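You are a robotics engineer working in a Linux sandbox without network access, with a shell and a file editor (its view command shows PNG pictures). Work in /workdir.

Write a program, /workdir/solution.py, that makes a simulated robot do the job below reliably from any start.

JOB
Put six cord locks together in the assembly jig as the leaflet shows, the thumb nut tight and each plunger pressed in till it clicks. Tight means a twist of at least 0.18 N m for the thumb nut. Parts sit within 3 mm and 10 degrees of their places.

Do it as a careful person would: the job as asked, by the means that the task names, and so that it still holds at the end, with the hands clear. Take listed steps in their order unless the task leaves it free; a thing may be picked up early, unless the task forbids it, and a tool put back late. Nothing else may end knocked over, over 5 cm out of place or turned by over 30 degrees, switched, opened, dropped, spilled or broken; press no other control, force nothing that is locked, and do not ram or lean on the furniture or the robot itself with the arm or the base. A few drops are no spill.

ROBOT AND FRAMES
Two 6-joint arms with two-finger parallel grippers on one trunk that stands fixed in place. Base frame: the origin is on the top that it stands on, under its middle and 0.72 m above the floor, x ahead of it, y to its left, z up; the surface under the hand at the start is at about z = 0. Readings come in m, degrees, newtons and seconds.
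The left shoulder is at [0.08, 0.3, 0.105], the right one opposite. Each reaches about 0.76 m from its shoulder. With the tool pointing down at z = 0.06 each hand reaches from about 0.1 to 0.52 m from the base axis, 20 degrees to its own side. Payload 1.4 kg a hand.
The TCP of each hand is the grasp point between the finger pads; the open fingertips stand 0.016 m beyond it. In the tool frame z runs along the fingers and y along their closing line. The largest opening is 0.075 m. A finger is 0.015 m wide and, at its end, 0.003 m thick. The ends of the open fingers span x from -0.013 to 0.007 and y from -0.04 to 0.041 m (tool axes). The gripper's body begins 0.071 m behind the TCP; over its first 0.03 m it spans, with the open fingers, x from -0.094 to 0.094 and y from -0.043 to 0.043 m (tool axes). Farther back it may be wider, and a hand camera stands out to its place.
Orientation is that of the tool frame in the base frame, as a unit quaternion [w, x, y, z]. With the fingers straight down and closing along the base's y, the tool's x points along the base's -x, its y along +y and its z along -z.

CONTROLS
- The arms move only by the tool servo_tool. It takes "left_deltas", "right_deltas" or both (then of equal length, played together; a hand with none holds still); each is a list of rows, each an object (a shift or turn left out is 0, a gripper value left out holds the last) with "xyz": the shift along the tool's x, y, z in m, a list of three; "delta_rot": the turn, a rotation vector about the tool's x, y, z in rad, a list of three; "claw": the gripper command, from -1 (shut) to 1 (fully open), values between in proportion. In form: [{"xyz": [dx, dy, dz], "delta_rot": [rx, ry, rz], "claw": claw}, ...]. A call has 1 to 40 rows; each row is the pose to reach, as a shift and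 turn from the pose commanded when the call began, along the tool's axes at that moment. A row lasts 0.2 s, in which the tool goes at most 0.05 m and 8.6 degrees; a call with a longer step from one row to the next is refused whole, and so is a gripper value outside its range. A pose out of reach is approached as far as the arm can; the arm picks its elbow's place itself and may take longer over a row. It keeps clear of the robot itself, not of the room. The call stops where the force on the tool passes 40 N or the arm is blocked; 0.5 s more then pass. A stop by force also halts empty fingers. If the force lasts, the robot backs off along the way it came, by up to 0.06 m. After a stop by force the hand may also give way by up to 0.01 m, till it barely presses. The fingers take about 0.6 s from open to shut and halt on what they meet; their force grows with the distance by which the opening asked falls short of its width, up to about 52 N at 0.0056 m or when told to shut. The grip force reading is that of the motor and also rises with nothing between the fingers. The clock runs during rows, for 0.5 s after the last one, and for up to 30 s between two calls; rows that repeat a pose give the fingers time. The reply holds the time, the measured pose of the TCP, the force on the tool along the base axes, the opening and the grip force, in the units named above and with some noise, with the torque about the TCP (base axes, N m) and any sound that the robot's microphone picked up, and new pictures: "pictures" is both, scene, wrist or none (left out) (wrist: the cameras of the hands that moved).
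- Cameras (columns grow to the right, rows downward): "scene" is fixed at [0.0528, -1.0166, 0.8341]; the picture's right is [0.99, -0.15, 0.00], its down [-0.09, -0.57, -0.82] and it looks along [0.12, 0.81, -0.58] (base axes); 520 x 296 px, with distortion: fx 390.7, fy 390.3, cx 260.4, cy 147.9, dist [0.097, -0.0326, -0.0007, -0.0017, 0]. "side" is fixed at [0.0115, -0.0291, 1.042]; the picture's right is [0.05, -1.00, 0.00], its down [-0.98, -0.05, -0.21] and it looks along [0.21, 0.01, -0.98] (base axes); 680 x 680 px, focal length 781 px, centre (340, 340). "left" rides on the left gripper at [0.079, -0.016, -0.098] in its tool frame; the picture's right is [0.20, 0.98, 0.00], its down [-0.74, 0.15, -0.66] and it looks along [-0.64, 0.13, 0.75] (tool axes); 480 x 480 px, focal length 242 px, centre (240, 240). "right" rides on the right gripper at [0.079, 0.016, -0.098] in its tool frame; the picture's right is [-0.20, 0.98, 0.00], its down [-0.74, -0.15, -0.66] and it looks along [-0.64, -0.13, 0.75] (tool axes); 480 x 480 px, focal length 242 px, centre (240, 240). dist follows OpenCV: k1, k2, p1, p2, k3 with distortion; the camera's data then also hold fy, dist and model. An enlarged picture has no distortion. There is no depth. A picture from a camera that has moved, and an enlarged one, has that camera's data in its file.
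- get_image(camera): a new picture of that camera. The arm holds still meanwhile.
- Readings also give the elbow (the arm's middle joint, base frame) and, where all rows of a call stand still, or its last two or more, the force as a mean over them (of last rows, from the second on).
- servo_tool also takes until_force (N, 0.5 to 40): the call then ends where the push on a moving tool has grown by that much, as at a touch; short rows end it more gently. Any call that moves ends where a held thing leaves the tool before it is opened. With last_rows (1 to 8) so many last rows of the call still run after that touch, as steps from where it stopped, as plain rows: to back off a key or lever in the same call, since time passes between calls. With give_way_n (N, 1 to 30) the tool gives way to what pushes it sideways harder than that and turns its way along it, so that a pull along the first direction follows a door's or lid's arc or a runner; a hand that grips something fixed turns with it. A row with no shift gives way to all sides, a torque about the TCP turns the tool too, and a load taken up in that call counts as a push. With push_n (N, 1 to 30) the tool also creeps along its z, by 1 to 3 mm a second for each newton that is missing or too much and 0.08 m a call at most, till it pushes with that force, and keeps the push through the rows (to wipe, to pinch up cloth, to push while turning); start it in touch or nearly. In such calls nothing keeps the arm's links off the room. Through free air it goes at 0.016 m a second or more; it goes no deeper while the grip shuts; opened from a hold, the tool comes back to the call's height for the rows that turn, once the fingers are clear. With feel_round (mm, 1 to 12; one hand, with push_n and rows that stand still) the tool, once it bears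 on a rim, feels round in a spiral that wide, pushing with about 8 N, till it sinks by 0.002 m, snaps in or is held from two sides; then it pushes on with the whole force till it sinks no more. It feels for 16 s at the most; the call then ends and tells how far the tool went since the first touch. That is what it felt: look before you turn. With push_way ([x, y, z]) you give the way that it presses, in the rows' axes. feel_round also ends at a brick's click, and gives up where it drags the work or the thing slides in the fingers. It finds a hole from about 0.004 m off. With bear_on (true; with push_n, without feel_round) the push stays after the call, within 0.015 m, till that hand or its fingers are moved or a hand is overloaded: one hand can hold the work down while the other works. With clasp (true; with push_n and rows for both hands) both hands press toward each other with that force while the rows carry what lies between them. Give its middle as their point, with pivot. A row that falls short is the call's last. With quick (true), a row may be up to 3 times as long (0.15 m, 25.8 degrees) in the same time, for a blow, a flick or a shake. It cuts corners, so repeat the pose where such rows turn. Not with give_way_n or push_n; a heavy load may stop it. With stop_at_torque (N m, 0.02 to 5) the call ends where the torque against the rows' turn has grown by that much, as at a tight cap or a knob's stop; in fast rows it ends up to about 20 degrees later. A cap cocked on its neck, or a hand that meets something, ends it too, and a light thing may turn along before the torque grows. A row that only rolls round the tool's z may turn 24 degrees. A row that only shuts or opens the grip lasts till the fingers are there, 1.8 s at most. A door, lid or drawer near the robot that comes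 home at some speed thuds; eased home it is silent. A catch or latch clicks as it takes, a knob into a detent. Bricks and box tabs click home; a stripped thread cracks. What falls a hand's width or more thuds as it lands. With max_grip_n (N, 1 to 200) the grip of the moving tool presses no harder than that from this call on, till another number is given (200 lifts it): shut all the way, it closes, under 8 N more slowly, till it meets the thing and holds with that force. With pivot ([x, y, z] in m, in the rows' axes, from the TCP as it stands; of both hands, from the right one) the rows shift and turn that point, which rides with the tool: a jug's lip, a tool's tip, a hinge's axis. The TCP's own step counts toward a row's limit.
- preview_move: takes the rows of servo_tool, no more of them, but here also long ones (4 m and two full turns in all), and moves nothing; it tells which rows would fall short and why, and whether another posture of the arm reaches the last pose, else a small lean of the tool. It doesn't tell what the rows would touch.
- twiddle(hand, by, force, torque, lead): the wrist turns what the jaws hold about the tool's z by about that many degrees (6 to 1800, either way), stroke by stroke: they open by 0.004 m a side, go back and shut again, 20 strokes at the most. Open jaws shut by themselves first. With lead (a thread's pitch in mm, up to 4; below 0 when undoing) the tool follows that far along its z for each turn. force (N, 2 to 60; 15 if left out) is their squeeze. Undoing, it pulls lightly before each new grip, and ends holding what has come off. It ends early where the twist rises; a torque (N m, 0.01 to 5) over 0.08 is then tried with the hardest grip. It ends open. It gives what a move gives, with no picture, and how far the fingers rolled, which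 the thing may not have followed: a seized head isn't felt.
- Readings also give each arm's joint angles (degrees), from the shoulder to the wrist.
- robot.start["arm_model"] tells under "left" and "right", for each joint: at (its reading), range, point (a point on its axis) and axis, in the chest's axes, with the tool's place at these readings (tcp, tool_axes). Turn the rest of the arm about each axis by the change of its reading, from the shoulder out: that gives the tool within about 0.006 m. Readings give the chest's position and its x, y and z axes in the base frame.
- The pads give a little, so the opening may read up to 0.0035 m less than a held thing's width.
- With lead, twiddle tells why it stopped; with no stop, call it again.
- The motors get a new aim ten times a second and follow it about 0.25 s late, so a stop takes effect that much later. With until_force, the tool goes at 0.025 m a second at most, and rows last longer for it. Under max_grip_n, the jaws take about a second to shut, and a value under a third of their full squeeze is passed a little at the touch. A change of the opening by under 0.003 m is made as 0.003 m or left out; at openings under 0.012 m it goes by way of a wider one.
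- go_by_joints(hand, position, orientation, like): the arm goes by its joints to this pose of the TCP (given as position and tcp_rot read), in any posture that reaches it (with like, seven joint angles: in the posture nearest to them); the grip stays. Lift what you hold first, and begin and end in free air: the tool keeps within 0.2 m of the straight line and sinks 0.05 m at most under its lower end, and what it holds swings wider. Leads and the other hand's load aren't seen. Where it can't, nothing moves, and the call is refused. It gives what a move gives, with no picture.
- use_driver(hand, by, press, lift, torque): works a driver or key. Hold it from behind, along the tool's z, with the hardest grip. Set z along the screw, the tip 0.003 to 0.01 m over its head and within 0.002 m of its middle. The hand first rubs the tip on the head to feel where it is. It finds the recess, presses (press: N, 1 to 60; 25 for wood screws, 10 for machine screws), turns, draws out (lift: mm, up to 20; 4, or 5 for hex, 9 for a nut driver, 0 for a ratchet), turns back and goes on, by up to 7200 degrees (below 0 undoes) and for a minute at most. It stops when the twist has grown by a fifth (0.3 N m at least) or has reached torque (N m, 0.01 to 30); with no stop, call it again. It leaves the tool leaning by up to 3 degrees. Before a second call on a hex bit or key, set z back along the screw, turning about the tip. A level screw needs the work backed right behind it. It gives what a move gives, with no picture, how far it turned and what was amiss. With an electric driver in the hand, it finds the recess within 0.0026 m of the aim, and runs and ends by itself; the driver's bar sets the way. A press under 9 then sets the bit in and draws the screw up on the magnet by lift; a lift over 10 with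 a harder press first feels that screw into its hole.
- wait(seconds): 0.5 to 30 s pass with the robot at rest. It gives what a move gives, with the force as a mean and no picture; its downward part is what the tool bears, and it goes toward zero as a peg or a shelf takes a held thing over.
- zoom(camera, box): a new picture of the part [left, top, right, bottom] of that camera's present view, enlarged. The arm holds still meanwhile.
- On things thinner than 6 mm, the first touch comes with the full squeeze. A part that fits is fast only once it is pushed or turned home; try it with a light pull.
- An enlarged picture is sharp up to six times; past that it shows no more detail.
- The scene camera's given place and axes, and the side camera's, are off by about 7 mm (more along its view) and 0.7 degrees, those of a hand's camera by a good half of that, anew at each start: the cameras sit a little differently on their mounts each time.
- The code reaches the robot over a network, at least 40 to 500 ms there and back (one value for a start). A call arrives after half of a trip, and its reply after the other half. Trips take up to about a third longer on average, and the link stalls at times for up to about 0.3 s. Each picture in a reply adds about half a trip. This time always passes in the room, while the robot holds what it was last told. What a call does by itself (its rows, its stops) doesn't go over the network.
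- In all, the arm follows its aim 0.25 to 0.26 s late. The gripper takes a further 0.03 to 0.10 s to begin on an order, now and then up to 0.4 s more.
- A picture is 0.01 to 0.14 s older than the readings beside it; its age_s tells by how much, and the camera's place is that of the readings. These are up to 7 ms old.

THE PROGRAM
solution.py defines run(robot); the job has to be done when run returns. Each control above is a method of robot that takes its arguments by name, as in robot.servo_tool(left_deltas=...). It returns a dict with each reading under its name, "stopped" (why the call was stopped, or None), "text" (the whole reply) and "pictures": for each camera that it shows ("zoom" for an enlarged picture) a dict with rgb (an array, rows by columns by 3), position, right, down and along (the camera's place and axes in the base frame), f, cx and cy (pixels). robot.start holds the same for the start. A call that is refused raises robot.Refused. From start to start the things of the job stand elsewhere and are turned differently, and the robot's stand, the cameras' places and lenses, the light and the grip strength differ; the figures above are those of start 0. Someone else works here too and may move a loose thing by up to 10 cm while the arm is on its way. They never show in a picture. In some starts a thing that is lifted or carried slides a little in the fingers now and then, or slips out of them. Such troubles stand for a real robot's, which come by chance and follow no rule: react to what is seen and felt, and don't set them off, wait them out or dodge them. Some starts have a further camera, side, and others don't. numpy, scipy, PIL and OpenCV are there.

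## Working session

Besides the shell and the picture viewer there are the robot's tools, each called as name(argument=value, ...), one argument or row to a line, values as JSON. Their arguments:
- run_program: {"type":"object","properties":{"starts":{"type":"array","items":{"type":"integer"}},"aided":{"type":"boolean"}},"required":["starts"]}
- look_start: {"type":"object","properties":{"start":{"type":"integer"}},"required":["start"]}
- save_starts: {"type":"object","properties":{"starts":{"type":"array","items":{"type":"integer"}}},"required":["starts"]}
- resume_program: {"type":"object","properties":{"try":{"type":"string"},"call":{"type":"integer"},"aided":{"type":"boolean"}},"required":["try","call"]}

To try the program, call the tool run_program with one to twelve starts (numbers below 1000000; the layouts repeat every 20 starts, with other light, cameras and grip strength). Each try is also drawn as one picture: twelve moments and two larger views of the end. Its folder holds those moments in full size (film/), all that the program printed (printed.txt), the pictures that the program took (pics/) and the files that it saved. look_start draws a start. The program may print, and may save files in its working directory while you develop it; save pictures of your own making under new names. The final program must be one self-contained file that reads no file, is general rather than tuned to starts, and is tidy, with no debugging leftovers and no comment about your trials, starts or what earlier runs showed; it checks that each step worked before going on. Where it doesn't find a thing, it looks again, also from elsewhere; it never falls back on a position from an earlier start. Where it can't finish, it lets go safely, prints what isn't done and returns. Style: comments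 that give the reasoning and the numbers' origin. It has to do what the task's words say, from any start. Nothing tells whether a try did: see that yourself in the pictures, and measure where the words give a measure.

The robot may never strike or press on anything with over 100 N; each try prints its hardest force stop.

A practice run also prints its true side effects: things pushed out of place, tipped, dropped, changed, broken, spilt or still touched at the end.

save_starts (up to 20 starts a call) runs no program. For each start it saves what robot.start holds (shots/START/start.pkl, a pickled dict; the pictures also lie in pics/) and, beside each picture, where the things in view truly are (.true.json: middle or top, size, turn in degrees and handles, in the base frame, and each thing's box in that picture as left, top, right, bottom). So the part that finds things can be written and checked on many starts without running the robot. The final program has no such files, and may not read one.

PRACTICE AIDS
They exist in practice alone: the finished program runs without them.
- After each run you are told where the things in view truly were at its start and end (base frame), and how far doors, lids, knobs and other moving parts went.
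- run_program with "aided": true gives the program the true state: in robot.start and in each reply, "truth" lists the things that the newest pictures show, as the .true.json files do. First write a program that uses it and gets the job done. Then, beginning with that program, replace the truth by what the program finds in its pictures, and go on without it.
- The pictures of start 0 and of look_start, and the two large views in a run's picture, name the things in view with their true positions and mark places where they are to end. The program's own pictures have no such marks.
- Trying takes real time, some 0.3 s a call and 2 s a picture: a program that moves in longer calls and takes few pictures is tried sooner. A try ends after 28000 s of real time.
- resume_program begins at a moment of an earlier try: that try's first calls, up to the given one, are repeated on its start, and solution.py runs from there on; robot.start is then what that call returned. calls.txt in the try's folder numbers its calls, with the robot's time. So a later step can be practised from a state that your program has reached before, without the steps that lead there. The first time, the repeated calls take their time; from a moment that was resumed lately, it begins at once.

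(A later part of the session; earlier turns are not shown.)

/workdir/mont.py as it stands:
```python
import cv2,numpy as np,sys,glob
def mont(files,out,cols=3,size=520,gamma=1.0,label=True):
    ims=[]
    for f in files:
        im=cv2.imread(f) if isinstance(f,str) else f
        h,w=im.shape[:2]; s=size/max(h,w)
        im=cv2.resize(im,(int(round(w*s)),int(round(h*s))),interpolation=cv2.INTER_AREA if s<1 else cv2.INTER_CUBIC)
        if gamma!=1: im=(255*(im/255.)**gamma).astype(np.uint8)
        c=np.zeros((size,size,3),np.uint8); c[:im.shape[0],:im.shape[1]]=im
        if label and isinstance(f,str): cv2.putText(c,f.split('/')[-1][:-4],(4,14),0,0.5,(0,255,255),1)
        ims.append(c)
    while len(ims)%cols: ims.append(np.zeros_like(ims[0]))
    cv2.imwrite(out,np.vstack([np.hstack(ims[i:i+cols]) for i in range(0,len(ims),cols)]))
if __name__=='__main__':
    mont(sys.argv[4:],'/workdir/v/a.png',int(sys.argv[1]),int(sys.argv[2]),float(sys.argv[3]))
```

```bash
cd /workdir && cat src/h_* src/i_*
```

```text
# ---------------------------------------------------------------------------------------------
# Telling parts apart in a close-up, and finding how they lie
# ---------------------------------------------------------------------------------------------

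SHRINK = 3      # silhouettes are compared at a third of the picture's size
UNSEEN = (.4, 0, 0)     # cues that count neither for a part nor against it
COIL = np.vstack([circle(*ring, 100) for ring in zip(*grid([2.8, 3.1, 3.35], np.linspace(-4.7, 4.7, 36)))])


def orientations(yaw_step, yaw_range, *rests):
    yaws = turn(Z, np.arange(0, yaw_range, yaw_step) * DEG)
    return [yaw @ turn(Y, tilt * DEG) @ turn(Z, spin * DEG) for tilt, spin in rests for yaw in yaws]


# The ways in which each part can lie, as tilt and spin about its own axis. A ball stops anywhere.
WAYS_TO_LIE = {
    BALL: orientations(15, 180, (0, 0), (180, 0))
    + orientations(24, 360, *itertools.product((60, 90, 120, 150), (0, 45, 90, 135))),
    PLUNGER: orientations(12, 360, (84, 0), (79, 90)) + orientations(20, 180, (0, 0), (180, 0)),
    SPRING: orientations(1, 1, (0, 0)) + orientations(6, 180, (90, 0)),
    NUT: orientations(1, 1, (0, 0), (180, 0)) + orientations(15, 360, (50, 0), (90, 0))}


def shrunk(image):
    return cv2.resize(image.astype(np.float32), None, fx=1 / SHRINK, fy=1 / SHRINK,
                      interpolation=cv2.INTER_AREA)


def cues(view, shape, point):
    """What the silhouettes are compared with. The first layer is near 1 where the picture looks like
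    this kind of part. For a spring the others give the way the wire runs, else the dark holes."""
    red, blue, light = view.tints(1.5)
    body, clear = ramp(red - blue, .5, .7), view.open_part(.3) > 0
    if shape is SPRING:     # steel takes on any colour, but its wire makes a fine pattern
        scale = view.scale(point)
        sharp = view.tints(.12 * scale)[2]
        fine = sharp - smooth(sharp, .3 * scale)
        body = (ramp(smooth(np.minimum(abs(fine), .06), .22 * scale), .015, .03) * (1 - body)
                * ramp(smooth(red - blue / 3, .3 * scale), .02, .08))
        down, right = np.gradient(fine)
        grain = (right + 1j * down) ** 2
        strength = body / (smooth(abs(grain), .25 * scale) + 1e-9)
        layers = [body] + [strength * smooth(part, .25 * scale) for part in (grain.real, grain.imag)]
    else:
        if shape is not NUT:
            body = ramp(blue - np.maximum(red, 0) / 2, .08, .18) * ramp(blue - red, .85, .7)
            body = np.maximum(body, ramp(light, -1.3, -1.8))
        usual = np.percentile(np.r_[light[(body > .5) & clear], -1], 60)
        gaps = cv2.morphologyEx(body, cv2.MORPH_CLOSE, np.ones((int(7 * view.scale(point)) | 1,) * 2)) - body
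        layers = [body, np.maximum(ramp(light - usual, -.4, -.9), gaps), 0 * body]
    return shrunk(np.where(clear[..., None], np.dstack(layers), UNSEEN))


def stencil(view, shape, place):
    """The weights that score the cues for a part in this pose, and the corner of their box."""
    outlines = [pixels for _, pixels in shape.outlines(view, place)]
    width = int(1.5 * view.scale(origin(place)) / SHRINK + .5)
    corner = np.floor(np.vstack(outlines).min(0) / SHRINK) - width
    size = (np.ceil(np.vstack(outlines).max(0) / SHRINK) + width + 1 - corner).astype(int)[::-1]

    def filled(polygons):
        layer = np.zeros(size * SHRINK, np.uint8)
        for polygon in polygons:
            cv2.fillConvexPoly(layer, (polygon - corner * SHRINK).round().astype(np.int32), 1)
        return shrunk(layer)

    body = filled(outlines)
    band = cv2.dilate(body, disc(width)) - body
    if shape is SPRING:
        wire = carry(place, COIL)
        order = np.argsort(-length(wire - origin(view.camera)))     # near turns hide far ones
        normals = view.normals(wire, np.cross(place[:3, 2], wire - origin(place))) @ [1, 1j]
        columns, rows = ((view.pixels(wire) + .5) / SHRINK - corner).astype(int)[order].T
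        grain = np.zeros(size, complex)
        grain[rows, columns] = normals[order] ** 2
        weights = np.dstack([abs(grain), grain.real, grain.imag]) * [.4, .7, .7] / abs(grain).sum()
    else:
        holes = filled([view.pixels(carry(place, rim)) for rim in shape.open_mouths(view, place)])
        weights = np.dstack([body - holes, 2 * holes - body * (shape is BALL), 0 * body]) / body.sum()
    weights[..., 0] -= band / band.sum() * (.4 if shape is SPRING else .7)
    return weights.astype(np.float32), corner


def along_sight(view, shape, place, expected, doubt):
    """A picture tells no depth. This puts a part on its line of sight where its middle is nearest
    to the expected one; the doubt about that is so many times greater sideways than in height."""
    middle = carry(place, shape.middle)[0]
    sight = unit(middle - origin(view.camera))
    weighted = sight * [1, 1, doubt ** 2]
    return shift(sight * (weighted @ (expected - middle)) / (weighted @ sight)) @ place


def match(view, shape, places, reach, doubt):
    """Slides each pose's silhouette over the picture, by so many mm at most.
    Returns (score, pose), best first; a good match scores about 0.8."""
    point, found = carry(places[0], shape.middle)[0], []
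    layers, steps = cues(view, shape, point), int(reach * view.scale(point) / SHRINK)
    for place in places:
        weights, corner = stencil(view, shape, place)
        window = cv2.warpAffine(layers, np.c_[np.eye(2), steps - corner],
                                np.add(weights.shape[1::-1], 2 * steps), borderValue=UNSEEN)
        _, score, _, at = cv2.minMaxLoc(cv2.matchTemplate(window, weights, cv2.TM_CCORR))
        middle = carry(place, shape.middle)[0]
        slide = view.camera[:3, :2] @ np.subtract(at, steps) * SHRINK / view.scale(middle)
        found.append((score, along_sight(view, shape, shift(slide) @ place, middle, doubt)))
        if found[0][0] < .15:   # nothing of the kind is there, however it lies
            break
    return sorted(found, key=lambda entry: -entry[0])


def refine(view, shape, place, spread, doubt, axes=np.eye(3)):
    """Moves a pose till the part's edges lie on the picture's. The spread tells how far it may
    turn about the axes (degrees). Returns the share of edges that fit, and the pose."""
    middle = carry(place, shape.middle)[0]
    pivot, scale = pose(axes, middle), view.scale(middle)
    local, sight = inverse(pivot) @ place, unit(middle - origin(view.camera))
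    weighted = sight * [1, 1, doubt ** 2]
    sideways = np.eye(3) - np.outer(sight, weighted) / (weighted @ sight) * (shape is not BAR)

    def changed(six):
        return shift(sideways @ six[3:]) @ pivot @ nudge(six * [1, 1, 1, 0, 0, 0]) @ local

    red, blue, light = view.tints(1)
    outside = np.hypot(red, blue - .4) + light / 2      # rises from navy to all that lies around
    if shape is NUT:
        outside = blue - red
    elif shape is BAR:
        outside = (view.rgb[..., 0].astype(np.float32) - view.rgb[..., 2]) / 200
    clear, change = view.open_part(.8), np.zeros(6)
    for reach in np.geomspace(max(1.2 * scale, 8), max(.3 * scale, 2), 5):
        points, normals, outer = shape.edges(view, place)
        pixels = view.pixels(carry(place, points))
        offsets, rise = steepest_rise(outside, pixels, normals, reach)
        offsets += .15 * scale * (shape is not BAR)     # a round part's rim mirrors what is behind it
        if not outer.all():     # nothing brighter than the face around a hole is to draw its rim
            face = np.median(sample(light, pixels + .8 * scale * normals)[~outer])
            inner = steepest_rise(np.exp(np.minimum(light - face, .1)), pixels, normals, reach)
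            offsets, rise = np.where(outer, (offsets, rise), inner)
        seen, shown = pixels + offsets[:, None] * normals, sample(clear, pixels) == 1
        good = shown & (rise > .02)

        def misfits(six):
            pixels = view.pixels(carry(changed(six), points))
            return ((pixels - seen) * normals).sum(1)[good] / (reach / 3)

        change = solve(misfits, change, np.zeros(6), np.r_[np.multiply(spread, DEG), 5, 5, 5])
        place = changed(change)
    return (abs(misfits(change)) < 2).sum() / max(shown.sum(), 30), place


def laid_down(shape, turns, point, floor):
    """The part in these orientations with its middle over the point, resting on that floor."""
    lowest = (turns[:, 2, :3] @ shape.points.T).min(1)
    return shift(np.c_[point[:2] - carry(turns, shape.middle)[:, 0, :2], floor - lowest]) @ turns


def settled(view, shape, place, doubt):
    """Refines the pose of a part that rests on something level."""
    if shape is SPRING:     # it has no clean outline
        return .7, place
    if shape is BALL:
        share, place = refine(view, shape, place, [10, 10, 20], doubt)
        up = max((place[:3, 2], place[:3, 1], -place[:3, 1]), key=lambda axis: axis[2])
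        if up[2] < np.cos(10 * DEG):
            return share, place
        # It stands on its foot or lies on a flat.
        place = turn(unit(np.cross(up, Z)), np.arccos(min(up[2], 1)), origin(place)) @ place
    return refine(view, shape, place, [.01, .01, .01 if shape is NUT else 20], doubt)


def recognise(view, point, floor, shapes, reach):
    """The shape and pose of the part that lies near a point, or None."""
    found = [(score, shape, place) for shape in shapes for score, place
             in match(view, shape, laid_down(shape, np.array(WAYS_TO_LIE[shape]), point, floor), reach, 30)]
    found.sort(key=lambda entry: -entry[0])
    best, best_score = None, 0
    for score, shape, place in found[:12]:
        if score > max(.6, found[0][0] - .05):      # other things score 0.5 at most
            share, place = settled(view, shape, place, 30)
            if score + share / 2 > best_score:
                best, best_score = (shape, place), score + share / 2
    return best
# ---------------------------------------------------------------------------------------------
# What stands where, and how much room an arm has
# ---------------------------------------------------------------------------------------------

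MAST = np.vstack([beads([0, 0, 0], [0, 0, 40], 54), beads([0, 0, 100], [0, 0, 600], 24)])
SURELY_CLEAR = 18       # of the robot itself, in the scale of body_room
TUBE_HEIGHT = 74        # the sample tubes are 66 mm high, and nothing else near them is higher
LEAFLET_LEAN = .35      # mm back for each mm up; the stands lean a little more than that


def solid(place, half_x, half_y, corner, top):
    """An upright block with round corners, as one row of numbers."""
    return np.r_[origin(place)[:2], yaw_of(place), half_x, half_y, corner, top]


def beside(solids, points):
    """The level distance from each point to each block; negative inside."""
    return level_distance(np.atleast_2d(solids).T, points[..., :1], points[..., 1:2])


def level_distance(blocks, x, y):
    middle_x, middle_y, yaw, half_x, half_y, corner, _ = blocks
    dx, dy = x - middle_x, y - middle_y
    u = abs(dx * np.cos(yaw) + dy * np.sin(yaw)) - half_x + corner
    v = abs(dy * np.cos(yaw) - dx * np.sin(yaw)) - half_y + corner
    return np.hypot(np.maximum(u, 0), np.maximum(v, 0)) + np.minimum(np.maximum(u, v), 0) - corner


def solid_around(points):
    (x, y), size, angle = cv2.minAreaRect(points[:, :2].astype(np.float32))
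    half = np.array(size) / 2
    blocks = [solid(flat(x, y, angle * DEG), *half, share * half.min(), points[:, 2].max())
              for share in (1, .5, 0)]
    return next(block for block in blocks if beside(block, points).max() < .8)


def distance_field(occupied):
    """For each cell of 2 mm, how far it is outside the occupied cells (negative inside)."""
    out, within = (cv2.distanceTransform(m.astype(np.uint8), cv2.DIST_L2, 5) for m in (~occupied, occupied))
    return np.clip(2 * (out - within), -99, 99)


class Part:
    def __init__(self, shape, place):
        self.shape, self.place = shape, place
        self.fitted = False     # sits where the leaflet wants it
        self.failures = 0

    @property
    def place(self):
        return self._place

    @place.setter
    def place(self, place):
        self._place, self.middle = place, carry(place, self.shape.middle)[0]
        self.solids = [solid_around(carry(place, hull)) for hull in self.shape.hulls]


class Scene:
    def __init__(self, fixtures):
        self.fixtures, self.parts = fixtures, []
        self.tubes = self.walls = None

    @property
    def jig(self):
        return self.fixtures['jig']

    def solids(self, without=()):
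        """The jig with its tabs, posts, pins and stud, the trays, the arms' plates, the parts."""
        rows = [solid(self.fixtures[name], width / 2, long / 2, 0, top)
                for name, (width, long, top) in FIXTURES.items()]
        on_jig = [(0, 10, 10, 10, POST_TOP), (0, 3, 3, 3, STUD_TIP)]
        for end in (-1, 1):
            on_jig += [(128 * end, 6.5, 6.5, 6.5, POST_TOP), (128 * end, 3, 3, 3, PIN_TIP),
                       (150 * end, 12, 10, 0, 5), (150 * end, 5, 5, 5, 8)]
            rows.append(solid(flat(60, 300 * end, 0), 35, 101, 0, 5))
        rows += [solid(self.jig @ shift(y * Y), *rest) for y, *rest in on_jig]
        return np.array(rows + [s for part in self.parts if part not in without for s in part.solids])

    def floor(self, point):
        """The height of what a loose part would rest on there."""
        for name, places, depth in (('jig', POCKETS, SEAT - FOOT_DROP), ('ball tray', TRAY_POCKETS, 5)):
            if length(carry(self.fixtures[name], np.outer(places, Y))[:, :2] - point[:2]).min() < 9:
                return depth
        solids = self.solids([part for part in self.parts if part.shape is not BAR])
        return solids[beside(solids, point) < 0, 6].max(initial=0)

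    def map_tall_things(self, views):
        """What hides the mat from every view, at the bench and 50 mm above it, is that high."""
        points = map_points(2, 0)
        unknown = (beside(self.solids(), points).min(-1) > 2) & (points[..., 0] > 60)
        feet, heads = ((unknown & (least_unlike_mat(views, points + z * Z) > .1)).astype(np.uint8)
                       for z in (2, 50))
        # Wide patches that run off the far side of the map are the leaflets' stands and the wall.
        wide = cv2.morphologyEx(feet, cv2.MORPH_OPEN, np.ones((17, 17)))
        _, labels = cv2.connectedComponents(wide)
        walls = np.isin(labels, labels[:, -1][labels[:, -1] > 0])
        self.walls = distance_field(walls)
        heads &= cv2.dilate(feet & (self.walls > 4), disc(8)) & (self.walls > 4)
        self.tubes = distance_field(cv2.morphologyEx(heads, cv2.MORPH_OPEN, disc(6)) > 0)

    def off_tall_things(self, points):
        cells = (points[..., :2] - MAP_CORNER) / 2
        return sample(np.minimum(self.tubes, self.walls), np.clip(cells, 0, MAP_SIZE / 2 - 1))

    def free_spots(self, solids, feet):
        """A dozen well separated places with the most bare bench around them, in easy reach."""
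        points = map_points(10, 0).reshape(-1, 3)
        out = np.min([length(points - foot) for foot in feet], 0)
        points = points[(out > 170) & (out < 420) & (points[:, 0] > 110) & (abs(points[:, 1]) < 420)]
        free = np.min([beside(solids, points).min(1), self.off_tall_things(points) - 30,
                       length(points) - 100], 0)
        spots = []
        while len(spots) < 12 and free.max() > 18:
            spots.append(points[free.argmax()])
            free[length(points - spots[-1]) < 85] = 0
        return np.array(spots)

    def room(self, balls, solids):
        """How far each set of balls stays off everything. Heights are surer than level places,
        and touching a top does no harm, so a gap above something counts threefold."""
        x, y, z, radius = balls.reshape(-1, 4).T.astype(np.float32, order='C')
        low = z - radius

        def off(field, x):
            cells = (np.stack([x, y], -1) - MAP_CORNER) / 2
            return sample(field, cells, cv2.BORDER_REPLICATE) - radius - 4

        tubes = np.maximum(off(self.tubes, x), low - TUBE_HEIGHT)
        gaps = np.minimum(np.minimum(tubes, off(self.walls, x - LEAFLET_LEAN * z)),
                          6 * (low - radius / 6))
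        near = np.flatnonzero(low < solids[:, 6].max() + 5)
        blocks = solids.astype(np.float32)[:, :, None]
        span = np.hypot(blocks[:, 3], blocks[:, 4]) + 15 + radius[near]
        block, ball = np.nonzero((low[near] < blocks[:, 6] + 5) & (abs(x[near] - blocks[:, 0]) < span)
                                 & (abs(y[near] - blocks[:, 1]) < span))
        blocks, ball = blocks[block, :, 0].T, near[ball]
        level, above = level_distance(blocks, x[ball], y[ball]), z[ball] - blocks[6]
        gap = np.hypot(np.maximum(level, 0), np.maximum(above, 0)) + np.minimum(np.maximum(level, above), 0)
        np.minimum.at(gaps, ball, np.maximum(gap - radius[ball], 3 * (above - radius[ball])))
        return np.minimum(gaps.reshape(balls.shape[:-1]).min(-1), 15)


def least_unlike_mat(views, points):
    """For each point, the least that any view's colour there differs from the mat's; 1 if unseen."""
    least = np.ones(points.shape[:-1], np.float32)
    for view in views:
        near = length(points - origin(view.camera)) < 420
        red, blue, _ = view.tints()
        likeness = np.maximum(1 - np.hypot(red, blue), .1) * view.open_part(3)
        least[near] = np.minimum(least[near], 1 - sample(likeness, view.pixels(points[near])))
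    return least


def arm_balls(arm, joints):
    """The palm, the camera's stalk, the wrist with the forearm, and the upper arm with its foot."""
    links = [arm.foot @ link for link in link_poses(joints)]
    tool = links[5] @ TOOL_AT_ZERO
    return (moved(tool, np.vstack([palm(), [-20, 0, -20, 30]])), moved(tool, camera_stalk(arm.side)),
            np.concatenate([moved(links[3], WRIST), moved(links[2], FOREARM)], -2),
            np.concatenate([moved(links[0], UPPER_ARM[:2]), moved(links[1], UPPER_ARM[2:])], -2))


def body_room(arm, joints):
    """Room to the robot itself. preview_move shows that the robot keeps its palm up to 50 mm off
    its upper arm and 20 mm off the mast; the gaps are scaled so that 10 is mostly enough."""
    hand, camera, forearm, upper_arm = arm_balls(arm, joints)
    other = np.vstack(arm_balls(arm, PARKED * arm.mirror)) * [1, -1, 1, 1]
    moving = np.concatenate([hand[..., ::2, :], camera[..., -1:, :], forearm], -2)
    room = np.min([(separation(hand, upper_arm) - 10) / 4, separation(camera, upper_arm) + 3,
                   separation(moving, MAST) / 2.5, separation(moving, other[::2]) - 25], 0)
    for refused in arm.refused:
        room[(room <= SURELY_CLEAR) & (abs(joints - refused).max(-1) < 12 * DEG)] = 0
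    return room
```

```bash
cd /workdir && cat src/j_* src/k_*
```

```text
# ---------------------------------------------------------------------------------------------
# Planning: ways, viewpoints, grasps
# ---------------------------------------------------------------------------------------------

NO_LOAD = np.zeros((0, 4))


def arm_room(scene, solids, arm, joints, gap, load=NO_LOAD):
    """The room that the whole arm and its load have in each posture; -99 where it is out of reach."""
    room = np.full(len(joints), -99.)
    possible = joint_room(joints) > 2 * DEG
    if possible.any():
        joints = joints[possible]
        hand = np.vstack([fingers(gap), palm(), camera_stalk(arm.side), load])
        balls = np.concatenate([moved(arm.tool_at(joints), hand), arm_balls(arm, joints)[2]], -2)
        room[possible] = np.minimum(scene.room(balls, solids), 2 * body_room(arm, joints) - 10)
    return room


def plan_way(scene, solids, arm, goal, gap, load=NO_LOAD):
    """The lowest clear way to a posture: up by the shoulder, across, and down again.
    What is carried low doesn't bounce far if it slips."""
    start, ways = np.clip(arm.joints, LOWEST + 2.1 * DEG, HIGHEST - 2.1 * DEG), []
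    enough = min(10, arm_room(scene, solids, arm, np.array([start, goal]), gap, load).min() - 1)
    drawn_in = np.r_[(start[0] + goal[0]) / 2, PARKED[1:5], (start[5] + goal[5]) / 2]
    for detour, lift in itertools.product(([], [drawn_in], [PARKED * arm.mirror]), (0, 3, 6, 10, 15, 22)):
        rise = np.eye(6)[1] * -lift * DEG
        stops = [start] + ([start + rise] + detour + [goal + rise] if lift else detour) + [goal]
        way = np.vstack([joint_steps(a, b) for a, b in zip(stops, stops[1:])])
        fine = np.linspace(way[:-1], way[1:], 4, endpoint=False).reshape(-1, 6)
        room = arm_room(scene, solids, arm, fine, gap, load).min()
        if room < enough:
            ways.append((room, way))
        elif arm.allows(way):
            return way
    for room, way in sorted(ways, key=lambda entry: -entry[0]):
        if room > 2 and arm.allows(way):
            return way
    raise Trouble(f'the {arm.hand} arm has no clear way')


def sight_cost(scene, cameras, point, earlier):
    """How poor a view of a point is: far, slanting, like an earlier one, or with things between."""
    rays = origin(cameras) - point
    slant = np.arccos(unit(rays)[:, 2]) / DEG
    cost = length(rays) / 30 + np.maximum(slant - 15, 0) / 5
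    for camera in earlier:
        cost += 8 * ramp(length(unit(rays) - unit(origin(camera) - point)), .4, .2)
    line = point + unit(rays)[:, None] * np.r_[0:30:3, 30:100:8][:, None]
    solids = scene.solids()
    solids = solids[beside(solids, point) > 0]
    line = np.concatenate([line, np.ones(line.shape[:-1] + (1,))], -1)
    return cost + 8 * ramp(scene.room(line, solids), 6, -2)


def plan_look(scene, arms, point, earlier):
    """The arm and posture for a close, steep and open view of a point."""
    yaw, lean, ahead, below = grid(np.arange(0, 360, 20) * DEG, np.array([0, 15, 30]) * DEG,
                                   [45, 0], [62, 85, 112])
    choices = []
    for arm in arms:
        outward = unit(np.cross(point - origin(arm.foot), Z))
        tools = (shift(point) @ turn(outward, lean) @ turn(Z, yaw) @ TOOL_DOWN
                 @ shift(-np.c_[ahead, 0 * ahead, below]))
        joints = arm.joints_for(tools)
        cost = sight_cost(scene, tools @ arm.mount(), point, earlier) + abs(joints - arm.joints).max(1)
        choices += [(c, arm, j) for c, j in zip(cost, joints) if joint_room(j) > 3 * DEG]
    solids = scene.solids()
    for _, arm, joints in sorted(choices, key=lambda choice: choice[0]):
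        if arm_room(scene, solids, arm, joints[None], WIDEST)[0] >= 10:
            return arm, joints
    raise Trouble('no hand gets a view there')


HOVER = 22          # a hand comes straight down, and leaves straight up, by this much
LEAST_SPARE = 5     # open fingers stand at least this much wider than the part
REGRASP = 6         # what setting a part down on the way costs, in the units of hand_cost


class Grips:
    """Every way to pinch a part: the tool's pose in the part's frame, the width, how poor it is."""

    def __init__(self, shape, rests, *pinches):
        self.rests = rests      # how it may be set down on the way, upright first
        tools, costs = [], []
        for frames, pitches, offsets, depth, cost in pinches:
            # The fingers close along a frame's y and reach past its origin by the depth.
            index, pitch, flip, offset = grid(range(len(frames)), pitches, [0, np.pi], offsets)
            tools.append(np.array(frames)[index] @ turn(Y, pitch * DEG) @ turn(Z, flip) @ TOOL_DOWN
                         @ shift(np.outer(-offset, X) + (depth - TIP) * Z))
            costs.append(cost + abs(offset - offsets[0]) / 6)
        self.tools, self.costs = np.vstack(tools), np.concatenate(costs)
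        self.widths = np.ptp(self.tools[:, :3, 1] @ shape.points.T, axis=1).round()


def spun(height, *spins):
    return [flat(0, 0, spin * DEG, height) for spin in spins]


ALL_ROUND, ALL_SPINS = range(0, 360, 3), range(0, 180, 15)
UPRIGHT, END_TO_END = np.eye(4), turn(X, 90 * DEG)
GRIPS = {
    BALL: Grips(BALL, [UPRIGHT, *turn(X, [90 * DEG, -90 * DEG])],
                (spun(0, 0), range(-24, 25, 3), [0, -3, 3], 0, 0),      # by its flats
                (spun(0, 0), ALL_ROUND, [0, -3, 3], 3, 0),
                (spun(0, 45, 68, 90, 112, 135), ALL_ROUND, [0, -3, 3], 3.5, 2),
                ([END_TO_END], range(0, 360, 15), [0], 4, 2)),
    PLUNGER: Grips(PLUNGER, [UPRIGHT, *turn(Y, [84 * DEG, -84 * DEG]), *turn(X, [79 * DEG, -79 * DEG])],
                   (spun(16.7, 0, 90), ALL_ROUND, [0, -3.5, 3.5], 3, 0),    # by its head
                   (spun(16.7, 30, 60, 120, 150), [0], [0], 3, 2),
                   ([shift(10.6 * Z) @ END_TO_END], range(0, 360, 15), [0], 3, 4)),
    SPRING: Grips(SPRING, [UPRIGHT, *turn(Y, [90 * DEG, -90 * DEG])],
                  (spun(3.2, *ALL_SPINS), range(-30, 31, 6), [2, -2], 1.8, 0),
                  (spun(3, 0) + spun(0, 0), ALL_ROUND, [0, -4.5, 4.5], 1.6, 1),
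                  ([END_TO_END], range(0, 360, 15), [0], 2, 4)),
    NUT: Grips(NUT, [UPRIGHT, *turn(Y, [90 * DEG, -90 * DEG])],
               (spun(11, *ALL_SPINS), range(-24, 25, 6), [0], 4, 0),
               (spun(11, 0, 90), ALL_ROUND, [0], 4, 1)),
    BAR: Grips(BAR, [UPRIGHT], *[([flat(0, y, 90 * DEG, -4)], range(-24, 25, 6), [0], 3.5, abs(y) / 8)
                                 for y in range(-45, 46, 15)])}

# One pick and one release. 'last' tells that the release is the part's place in the jig.
Move = namedtuple('Move', 'cost arm grip width release last')


def headroom(tools):
    """How far the hand could sink before the fingertips are 1.2 mm, or its body 5 mm, off the bench."""
    balls = np.vstack([fingers(20), palm(), camera_stalk(1), camera_stalk(-1)])
    return (tools[:, 2, :3] @ balls[:, :3].T - 7 / 6 * balls[:, 3]).min(1) + tools[:, 2, 3] - 1


def hand_cost(scene, solids, arm, tools, widths):
    """How awkward it is to pick or release in these poses; infinite where it can't be done."""
    costs = np.full(len(tools), np.inf)
    down = np.flatnonzero(tools[:, 2, 2] < -.5)
    down = down[headroom(tools[down]) > -.5]
    for width in np.unique(widths[down]):
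        some = down[widths[down] == width]
        joints = arm.joints_for(tools[some])
        slack = np.minimum(joint_room(joints), joint_room(arm.joints_for(shift(HOVER * Z) @ tools[some])))
        some, joints, slack = (values[slack > 3 * DEG] for values in (some, joints, slack))
        room = np.minimum(arm_room(scene, solids, arm, joints, width + LEAST_SPARE),
                          scene.room(moved(tools[some], fingers(width)), solids) + 1)
        costs[some] = np.where(room > .5, 12 / np.maximum(room, .5) + 10 * DEG / slack, np.inf)
    return costs


def gentle_releases(shape, rest, grips):
    """How to set a part down at the origin with each grip: its pose when let go, and the cost.
    Where the hand would meet the bench, the part is left leaning a little, or a little above it."""
    leans = np.array([0, -5, 5, -10, 10, -15, 15])
    places, costs = [], []
    for lean in leans:
        turns = pose((rest @ grips @ turn(Y, lean * DEG) @ inverse(grips))[:, :3, :3])
        place = laid_down(shape, turns, np.zeros(3), .3)
        drop = np.maximum(.5 - headroom(place @ grips), 0)
        places.append(shift(np.outer(drop, Z)) @ place)
        costs.append((lean / 7) ** 2 + (drop / 1.5) ** 2 + 100 * abs((rest @ grips)[:, 2, 1]) ** 2)
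    best = np.argmin(costs, 0), np.arange(len(grips))
    return np.array(places)[best], np.array(costs)[best]


class Transfer:
    """Plans how one part gets to its place, if need be by way of free spots on the bench."""

    def __init__(self, scene, arms, part, goals, luck):
        self.scene, self.arms, self.part, self.luck = scene, arms, part, luck
        self.solids, self.grips = scene.solids([part]), GRIPS[part.shape]
        self.spots = scene.free_spots(self.solids, [origin(arm.foot) for arm in arms])
        self.endings = {arm: self.best_endings(arm, goals) for arm in arms}

    def cost(self, arm, places, chosen):
        tools = places @ self.grips.tools[chosen]
        costs = hand_cost(self.scene, self.solids, arm, tools, self.grips.widths[chosen])
        # After failures the choice is shaken up, so that the same thing isn't tried for ever.
        return costs + 1 + tools[:, 2, 2] + self.part.failures * self.luck.random(len(costs))

    def best_endings(self, arm, goals):
        """For each grip, the best of the goals (pairs of pose and cost) and what it costs."""
        shape, slant = self.part.shape, 180 - tilt_of(self.grips.tools) / DEG
        costs = np.full((len(goals), len(slant)), np.inf)
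        for row, (goal, cost) in zip(costs, goals):
            # Closing across the jig, the camera looks along it and sees both its long rims.
            askew = abs(self.grips.tools[:, :3, 1] @ goal[:3, :3].T @ self.scene.jig[:3, 1])
            chosen = np.flatnonzero((slant < (1 if shape is NUT else 25))
                                    & (askew < (.3 if shape in (NUT, SPRING) else 2)))
            row[chosen] = cost + self.cost(arm, goal, chosen) + (slant / 6 + 3 * askew)[chosen]
        return np.array([goal for goal, _ in goals])[costs.argmin(0)], costs.min(0)

    def direct_moves(self, place):
        grips = self.grips
        for arm, (goals, endings) in self.endings.items():
            chosen = np.flatnonzero(np.isfinite(endings))
            costs = self.cost(arm, place, chosen) + grips.costs[chosen] + endings[chosen]
            if np.isfinite(costs).any():
                k = chosen[costs.argmin()]
                yield Move(costs.min(), arm, grips.tools[k], grips.widths[k], goals[k], True)

    def staging_moves(self, place, rests):
        """Moves that set the part down elsewhere, each with the pose it will come to rest in."""
        grips, shape = self.grips, self.part.shape
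        spot, yaw = grid(range(len(self.spots)), np.arange(0, 360, 30) * DEG)
        stages = flat(*self.spots[spot, :2].T, yaw)
        for arm in self.arms:
            picks = self.cost(arm, place, slice(None)) + grips.costs
            chosen = np.flatnonzero(np.isfinite(picks))
            for rest in rests if len(chosen) else ():
                releases, costs = gentle_releases(shape, rest, grips.tools[chosen])
                costs += picks[chosen]
                for k in [k for k in np.argsort(costs)[:4] if costs[k] < 30]:
                    totals = (costs[k] + self.cost(arm, stages @ releases[k], np.full(len(stages), chosen[k]))
                              + length(origin(stages) - origin(place)) / 400)
                    for n in np.flatnonzero(np.isfinite(totals)):
                        yield (Move(totals[n] + REGRASP, arm, grips.tools[chosen[k]], grips.widths[chosen[k]],
                                    stages[n] @ releases[k], False),
                               stages[n] @ laid_down(shape, rest[None], np.zeros(3), 0)[0])

    def first_moves(self, place, stops):
        """Moves that begin a way with so many stops, each with the cost of the whole way."""
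        if stops == 0:
            return list(self.direct_moves(place))
        options = self.staging_moves(place, self.grips.rests[:1] if stops == 1 else self.grips.rests)
        moves, tried = [], []
        for move, resting in sorted(options, key=lambda option: option[0].cost):
            if not any(np.allclose(resting, other, atol=.6) for other in tried):
                tried.append(resting)
                if onward := [later.cost for later in self.first_moves(resting, stops - 1)]:
                    moves.append(move._replace(cost=move.cost + min(onward)))
            if len(moves) == 4 or len(tried) == 40 // stops:
                break
        return moves

    def plan(self):
        moves = []
        for stops in range(3):
            moves += self.first_moves(self.part.place, stops)
            if any(move.cost < 16 * (stops + 1) for move in moves):
                break
        if not moves:
            raise Trouble(f'no hand can get at the {self.part.shape.name}')
        return min(moves, key=lambda move: move.cost)
# ---------------------------------------------------------------------------------------------
# Looking round the bench
# ---------------------------------------------------------------------------------------------

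# Postures of the left arm (the right one mirrors them) from which its half of the bench is seen
# from several sides. In them and between them it stays 95 mm above the bench and off the stands.
SURVEY = np.array([
    [8, -30, 38, -14, 20, -60], [-42, -10, 34, -6, 28, -74], [-4, -24, 36, -8, 26, -80],
    [-10, 22, 4, -24, 36, -90], [-42, 20, 0, -10, 42, -106], [-56, 40, -38, -6, 8, -52],
    [-74, -2, 24, -8, 10, -54], [-68, -27, 27, -14, 4, 100], [-18, -22, 38, -14, -20, 62],
    [4, -12, 40, -44, -42, 108], [-58, -4, 22, -26, -18, 94], [-34, 38, -38, -6, -8, 110],
    [2, 24, -6, -10, -40, 88], [12, 18, -2, -14, -14, 80]]) * DEG


def find_bar(views):
    blue = top_view(views, map(blueness, views), 2, BAR_HEIGHT)
    score, *place = best_rectangle(blue, 1 - blue, 2, *np.ptp(BAR.points, axis=0)[:2])
    if score < .2:
        raise Trouble("the keeper bar isn't to be seen")
    return flat(*place, BAR_HEIGHT)


class Bench:
    """The two arms and what they know of the bench. One arm works while the other is parked."""

    def __init__(self, robot):
        self.robot = robot
        self.arms = [Arm(robot, hand) for hand in SIDE]
        self.calibration = Calibration(self.arms)
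        self.scene = None

    def make_way_for(self, arm):
        for other in self.arms:
            if other is not arm:
                self.park(other)

    def travel(self, arm, joints, gap=None, load=NO_LOAD, without=()):
        self.make_way_for(arm)
        arm.follow(plan_way(self.scene, self.scene.solids(without), arm, joints, arm.gap, load), gap)

    def park(self, arm):
        parked = PARKED * arm.mirror
        if abs(arm.joints - parked).max() > 4 * DEG:
            arm.follow(plan_way(self.scene, self.scene.solids(), arm, parked, arm.gap)
                       if self.scene else joint_steps(arm.joints, parked))

    def note_fingertips(self, view):
        """Takes a close-up of an open fingertip whenever barer mat than before lies behind it."""
        arm, tips = view.arm, self.calibration.tips
        green, light = greenness(view), view.tints()[2]
        for side in (1, -1):
            mark = (TIP_MARK + Y * arm.gap / 2) * [1, side, 1]
            column, row = view.pixels(carry(view.tool, mark))[0].astype(int)
            window = np.s_[row - 40:row + 40, column - 40:column + 40]
            behind = view.open_part(5)[window] > 0
            clutter = 3 * (1 - green[window][behind].mean()) + light[window][behind].std()
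            if (arm, side) not in tips or clutter < .7 * tips[arm, side][0] - .05:
                tips[arm, side] = clutter, mark, tip_mark(arm.close_up(carry(arm.tool, mark)), side)

    def survey(self, arm):
        for each in self.arms:
            self.park(each)
        views = []
        for joints in SURVEY * arm.mirror:
            arm.follow(joint_steps(arm.joints, joints), WIDEST, pictures='wrist')
            views.append(View(arm, arm.reply['pictures'][arm.hand]))
            if self.scene is None:
                self.note_fingertips(views[-1])
        arm.follow(joint_steps(arm.joints, PARKED * arm.mirror))
        return views

    def get_bearings(self):
        views = self.calibration.views = [view for arm in self.arms for view in self.survey(arm)]
        self.calibration.fit()
        scene = Scene(self.calibration.fixtures)
        scene.parts.append(Part(BAR, find_bar(views)))
        scene.map_tall_things(views)
        self.scene = scene
        self.search(views)

    def look(self, point, earlier=()):
        """A close-up of a point, from another side than the earlier cameras' if there are any."""
        for arm in self.arms:
            camera = arm.tool @ arm.mount()
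            x, y, z = carry(inverse(camera), point)[0]
            in_picture = abs(x) < .8 * z and -.8 * z < y < -.28 * z     # clear above the fingers
            if in_picture and sight_cost(self.scene, camera[None], point, earlier)[0] < 10:
                return arm.close_up(point, 46)
        arm, joints = plan_look(self.scene, self.arms, point, earlier)
        self.travel(arm, joints, WIDEST)
        return arm.close_up(point, 46)

    def missing(self):
        return [shape for shape in WAYS_TO_LIE
                if sum(part.shape is shape for part in self.scene.parts) < (1 if shape is NUT else 6)]

    def inspect(self, point, reach=10):
        """Looks closely for a missing part near a point, and notes and returns it if it is there."""
        scene, floor = self.scene, self.scene.floor(point)
        view = self.look(np.r_[point[:2], floor + 7])
        found = recognise(view, point, floor, WAYS_TO_LIE, reach)
        if found and scene.floor(Part(*found).middle) != floor:
            point = Part(*found).middle
            found = recognise(view, point, scene.floor(point), found[:1], reach)
        if found and found[0] in self.missing():
            part = Part(*found)
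            if all(length(part.middle - other.middle) > 6 for other in scene.parts):
                scene.parts.append(part)
                return part
        return None

    def unexplained(self, marked):
        """Points in the marked patches (a 1 mm map) that no known thing accounts for."""
        points, left = map_points(1, 0)[marked], np.zeros(marked.shape, np.uint8)
        left[marked] = beside(self.scene.solids(), points).min(1) > 2.5
        depth = smooth(cv2.distanceTransform(left, cv2.DIST_L2, 5), 1)
        return map_points(1, 0)[(depth > 1.3) & (depth == cv2.dilate(depth, disc(9)))]

    def inspect_patches(self, marked):
        """Goes from patch to patch, the nearest first, as long as parts are missing."""
        at = np.array([300, -500, 0])
        while self.missing() and len(spots := self.unexplained(marked)):
            at = min(spots, key=lambda spot: length(spot - at) + 500 * (spot[1] * at[1] < 0))
            marked &= length(map_points(1, 0) - at) > 8
            with suppress(Trouble):
                self.inspect(at)

    def search(self, views):
        """Finds what is missing, the likeliest places first. Steel doesn't show from afar on the
        trays and the jig, so they are looked over from close by."""
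        scene, points = self.scene, map_points(1, 4)
        unlike = least_unlike_mat(views, points) * (length(points) > 58) * (points[..., 0] > 10)
        unlike[unlike > .95] = 0
        aside = scene.off_tall_things(points)
        self.inspect_patches((unlike > .085) & (aside > 20))
        spots = [carry(scene.fixtures['ball tray'], np.outer(TRAY_POCKETS, Y)),
                 carry(scene.jig, [[0, -150, 0], [0, 150, 0]])]
        for spot in np.vstack(spots):
            if self.missing():
                with suppress(Trouble):
                    self.inspect(spot, 12)
        self.inspect_patches((unlike > .07) & (aside > 3))
```

```bash
cd /workdir && cat src/l_* src/m_* ; cat dev/d.py dev/ed.py; cat exp/e1.py exp/e3.py
```

```text
# ---------------------------------------------------------------------------------------------
# Picking up, carrying, lining up, letting go
# ---------------------------------------------------------------------------------------------

DOUBT = 3       # a hand knows its place to about 1.5 mm sideways and 0.5 mm in height
SQUEEZE = {BALL: 20, BAR: 30, NUT: 20, SPRING: 10, PLUNGER: 25}     # N


def raised(poses, height):
    return shift(height * Z) @ poses


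def bounding_balls(shape):
    if shape is BAR:
        return np.vstack([beads([x, -133, -5.5], [x, 133, -5.5], 6.5) for x in (-12.5, 0, 12.5)])
    return np.r_[shape.middle, length(shape.points - shape.middle).max()][None]


class Carry:
    """One hand taking one part from where it lies to where a move lets it go."""

    def __init__(self, bench, part, move):
        self.bench, self.part, self.move = bench, part, move
        self.scene, self.arm, self.shape = bench.scene, move.arm, part.shape
        self.held = None        # the part's pose in the tool's frame
        self.offset = np.eye(4)     # what the jig's rims show the hand's reading to be off by

    def opening(self, tool):
        """A gap that shares the room fairly between the part and its neighbours."""
        solids = self.scene.solids([self.part])
        spares = np.arange(3, 13)
        rooms = [self.scene.room(moved(tool, fingers(self.move.width + s)), solids) for s in spares]
        return self.move.width + spares[np.argmax(np.minimum(rooms, spares / 2) + spares / 50)]

    def picture(self, place):
        if self.shape is BAR:
            return self.arm.view()
        return self.arm.close_up(carry(place, self.shape.middle)[0], 42)

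    def track(self):
        """Finds the part again below the open hand."""
        view, place = self.picture(self.part.place), self.part.place
        score, place = (1, place) if self.shape is BAR else match(view, self.shape, [place], 7, DOUBT)[0]
        share, place = settled(view, self.shape, place, DOUBT)
        note('track', score, share, origin(place) - origin(self.part.place), view=(view, self.shape, place))
        if score < .5 or share < .3:
            raise Trouble(f"the {self.shape.name} isn't where it was")
        self.part.place = place

    def pick(self):
        arm, part, grip = self.arm, self.part, self.move.grip
        self.bench.travel(arm, arm.joints_for(raised(part.place @ grip, HOVER)), self.opening(part.place @ grip))
        for _ in range(5):      # backlash swallows part of a small move, so it looks after each
            self.track()
            if length((origin(part.place @ grip) - origin(arm.tool))[:2]) < .8:
                break
            arm.reach(raised(part.place @ grip, HOVER - 4))
        arm.reach(raised(part.place @ grip, 2.5), step=8)
        arm.settle(part.place @ grip, .7)
        note('down', origin(arm.tool) - origin(part.place @ grip))
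        held = inverse(arm.tool) @ part.place
        arm.set_fingers(0, SQUEEZE[self.shape])
        self.held = shift(Y * (inverse(grip) - held)[1, 3]) @ held      # the fingers centre it
        self.check_hold()
        arm.reach(raised(arm.tool, HOVER))
        self.see_hold()

    def check_hold(self):
        if not -4 < self.arm.gap - self.move.width < 2.5:
            raise Trouble(f"the fingers don't have the {self.shape.name}")

    def see_hold(self):
        """Measures how the part sits in the fingers."""
        self.check_hold()
        view = self.picture(self.arm.tool @ self.held)
        place = view.tool @ self.held
        if self.shape is SPRING:
            leans = turn(view.tool[:3, 1], np.array([0, -8, 8, -16, 16, -26, 26]) * DEG, origin(place))
            share, place = match(view, SPRING, leans @ place, 4, DOUBT)[0]
        else:
            if self.shape is not BAR:
                place = match(view, self.shape, [place], 4, DOUBT)[0][1]
            spread = [1, 3, .01 if self.shape is NUT else 3]
            share, place = refine(view, self.shape, place, spread, DOUBT, view.tool[:3, :3])
        change = inverse(view.tool) @ place @ inverse(self.held)
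        note('hold', self.arm.gap, share, carry(inverse(view.tool) @ place - self.held, self.shape.middle)[0], rotation_vector(change) / DEG, view=(view, self.shape, place))
        if share < .3:
            raise Trouble(f'the {self.shape.name} has slid in the fingers')
        self.held = inverse(view.tool) @ place

    def go_over(self, place):
        load = moved(self.held, bounding_balls(self.shape))
        self.bench.travel(self.arm, self.arm.joints_for(place @ inverse(self.held)), None, load, [self.part])
        self.check_hold()

    @property
    def place(self):
        return self.offset @ self.arm.tool @ self.held

    def tool_for(self, place):
        return inverse(self.offset) @ place @ inverse(self.held)

    def line_up(self, place, within):
        """Brings the held part to a pose over the jig, going by the jig's rims in the picture."""
        for attempt in range(8):
            self.offset = self.bench.calibration.locate(self.arm.view())
            off = origin(self.place) - origin(place)
            note('line', off, rotation_vector(self.place @ inverse(place)) / DEG)
            if length(off[:2]) < within and abs(off[2]) < 1.5:
                break
            self.arm.close_in(self.tool_for(place), max(attempt - 1, 0))

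    def lower(self, place, press=0):
        """Goes down to a pose, and aims so much lower. Returns how far the part stays above it."""
        arm = self.arm
        path = between(arm.tool, raised(self.tool_for(place), -press), 4)
        arm.send(arm.joints_for(path))
        note('lower', origin(self.place) - origin(place), arm.reply[arm.hand + '_contact_force'], arm.reply['stopped'])
        return self.place[2, 3] - place[2, 3]

    def feel_round(self, place, force, width):
        arm = self.arm
        arm.servo([{}] * 3, push_n=force, feel_round=width, push_way=(-arm.tool[2, :3]).tolist())
        arm.aim = arm.read
        note('feel', origin(self.place) - origin(place), arm.reply[arm.hand + '_contact_force'])
        return self.place[2, 3] - place[2, 3]

    def let_go(self):
        self.part.place = self.place
        self.arm.set_fingers(self.opening(self.arm.tool))
        self.held = None
        self.arm.reach(raised(self.arm.tool, HOVER))

    def set_down(self):
        tool = self.move.release @ self.move.grip
        self.go_over(raised(tool @ self.held, HOVER))
        self.see_hold()
        tool = raised(tool, max(.3 - carry(tool @ self.held, self.shape.points)[:, 2].min(), 0))
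        self.arm.reach(raised(tool, 2.5), step=8)
        self.arm.settle(tool, .7)
        self.let_go()
# ---------------------------------------------------------------------------------------------
# The job
# ---------------------------------------------------------------------------------------------

MOUTH = SEAT + COLLAR       # the height of a seated ball's socket
# Where each kind of part is let go over its place: the yaws that fit, and heights with their costs.
RELEASES = {BALL: ((90, 270), ((SEAT + .5, 0), (SEAT + 3, 2))),
            BAR: ((0, 180), ((BAR_TOP, 0),)),
            NUT: (range(0, 360, 15), ((STUD_TIP - 2, 0),)),
            SPRING: (range(0, 360, 15), ((MOUTH + .5, 0), (MOUTH + 2.5, 2))),
            PLUNGER: ((90, 270), ((MOUTH - 6, 0),))}


class Job(Bench):
    def __init__(self, robot):
        super().__init__(robot)
        self.luck = np.random.default_rng(0)

    def plan(self, part, places):
        """The next move toward one of these places along the jig, as far as the robot allows it."""
        yaws, heights = RELEASES[part.shape]
        goals = [(self.scene.jig @ flat(0, y, yaw * DEG, z), cost)
                 for y in places for yaw in yaws for z, cost in heights]
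        for _ in range(8):
            move = Transfer(self.scene, self.arms, part, goals, self.luck).plan()
            note('move', part.shape.name, part.middle, move.cost, move.arm.hand, move.last, part.place[2, :3])
            self.make_way_for(move.arm)
            ends = move.arm.joints_for(np.array([part.place, move.release]) @ move.grip)
            if all(map(move.arm.allows_posture, ends)):
                return move
        raise Trouble(f"the robot's body is in the way of the {part.shape.name}")
import sys,pickle,glob,time; sys.path[:0]=['/workdir/dev','/workdir']
import lib
from lib import *
from mont import mont
np.set_printoptions(precision=2,suppress=True,linewidth=190)
def survey(n): return pickle.load(open(sorted(glob.glob(f'/workdir/runs/*_start{n}/d.pkl'))[-1],'rb'))
def show(ims,cols=4,size=400,gamma=.8,out='a'): mont([np.ascontiguousarray(i[...,::-1]) if i.ndim==3 else cv2.cvtColor(np.clip(i,0,255).astype(np.uint8),8) for i in ims],f'/workdir/v/{out}.png',cols,size,gamma)
def draw(v,S,T,txt='',crop=300):
    im=v.rgb.copy()
    if S is None: c=(240,240)
    else:
        P,N,o=S.edges(v,T);px=v.pixels(carry(T,P));c=tuple(px.mean(0))
        for p in px: cv2.circle(im,tuple((p*16).astype(int)),14,(255,60,0),-1,16,4)
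    im=cv2.getRectSubPix(im,(crop,crop),c);cv2.putText(im,txt,(3,24),0,.8,(255,255,0),2);return im
def noted(run,pat):
    out=[]
    for f in sorted(glob.glob(f'/workdir/runs/{run}*/v/{pat}*.pkl')):
        v,n,T=pickle.load(open(f,'rb'));out.append((v,{s.name:s for s in GRIPS}.get(n),T))
    return out
def sub(f,a,b):
    import glob;p=glob.glob('/workdir/src/'+f+'*')[0];s=open(p).read();assert s.count(a)==1,(f,a,s.count(a));open(p,'w').write(s.replace(a,b))
def cut(f,a,b,new):
    import glob;p=glob.glob('/workdir/src/'+f+'*')[0];s=open(p).read();i=s.index(a);j=s.index(b,i) if b else len(s);open(p,'w').write(s[:i]+new+s[j:])
from rig import *
def run(robot):
    t0=time.time();R=Spy(robot);B=Bench(R);B.get_bearings();save(B);print(R.n,time.time()-t0,time.process_time(),[s.name for s in B.missing()])
    Zs=[]
    for p in ([0,0,30],[0,128,28],[0,-128,28],[0,41,14],[0,-73,14],[0,105,14]):
        P=carry(B.scene.jig,p)[0]
        for arm in B.arms:
            if p[1]*arm.side<0: continue
            for yaw,pitch in ((90,0),(270,0),(180,0),(180-90*arm.side,-30)):
                T=shift(P)@turn(Z,yaw*DEG)@TOOL_DOWN@turn(Y,pitch*DEG)@shift([0,0,-50]);j=arm.joints_for(T)
                if arm_room(B.scene,B.scene.solids(),arm,j[None],75)[0]<5: print('skip',p,yaw,pitch);continue
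                B.travel(arm,j,75);f=arm.view();c=B.calibration.locate(f);v=arm.close_up(P,40);v.camera=c@v.camera;Zs.append((p,f,v))
                print(p[1],arm.hand,yaw,pitch,carry(c,P)[0]-P,rotation_vector(c)/DEG)
    bar=B.scene.parts[0];Bs=[B.look(q) for q in list(carry(bar.place,[[0,0,0],[0,120,0]]))+list(carry(B.scene.fixtures['plunger tray'],[[-15,18,8],[15,18,8]]))]
    for a in B.arms: a.reply=None
    pickle.dump((B,Zs,Bs),open('i.pkl','wb'))
def run(robot):
    import pickle
    B=Bench(robot);[B.park(a) for a in B.arms];rng=np.random.default_rng(1);out=[]
    for a in B.arms:
        n=20000;r=rng.uniform(120,420,n);th=rng.uniform(-100,60,n)*DEG*a.side
        T=flat(60+r*np.cos(th),300*a.side+r*np.sin(th),rng.uniform(0,7,n),rng.uniform(12,70,n))@TOOL_DOWN@turn(Y,rng.uniform(-55,55,n)*DEG)
        T=T[(headroom(T)>0)&(length(origin(T))>90)];J=a.joints_for(T);J=J[joint_room(J)>2*DEG];b=body_room(a,J);J=J[(b<32)&(b>3)][:450]
        for j in J:
            path=np.linspace(a.joints,j,21)[1:]
            try: t=robot.preview_move(**{a.hand+'_deltas':a.rows(path)})['text']
            except robot.Refused as e: t='REF '+str(e)
            out.append((a.hand,path,t))
    pickle.dump(out,open('p.pkl','wb'))
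```

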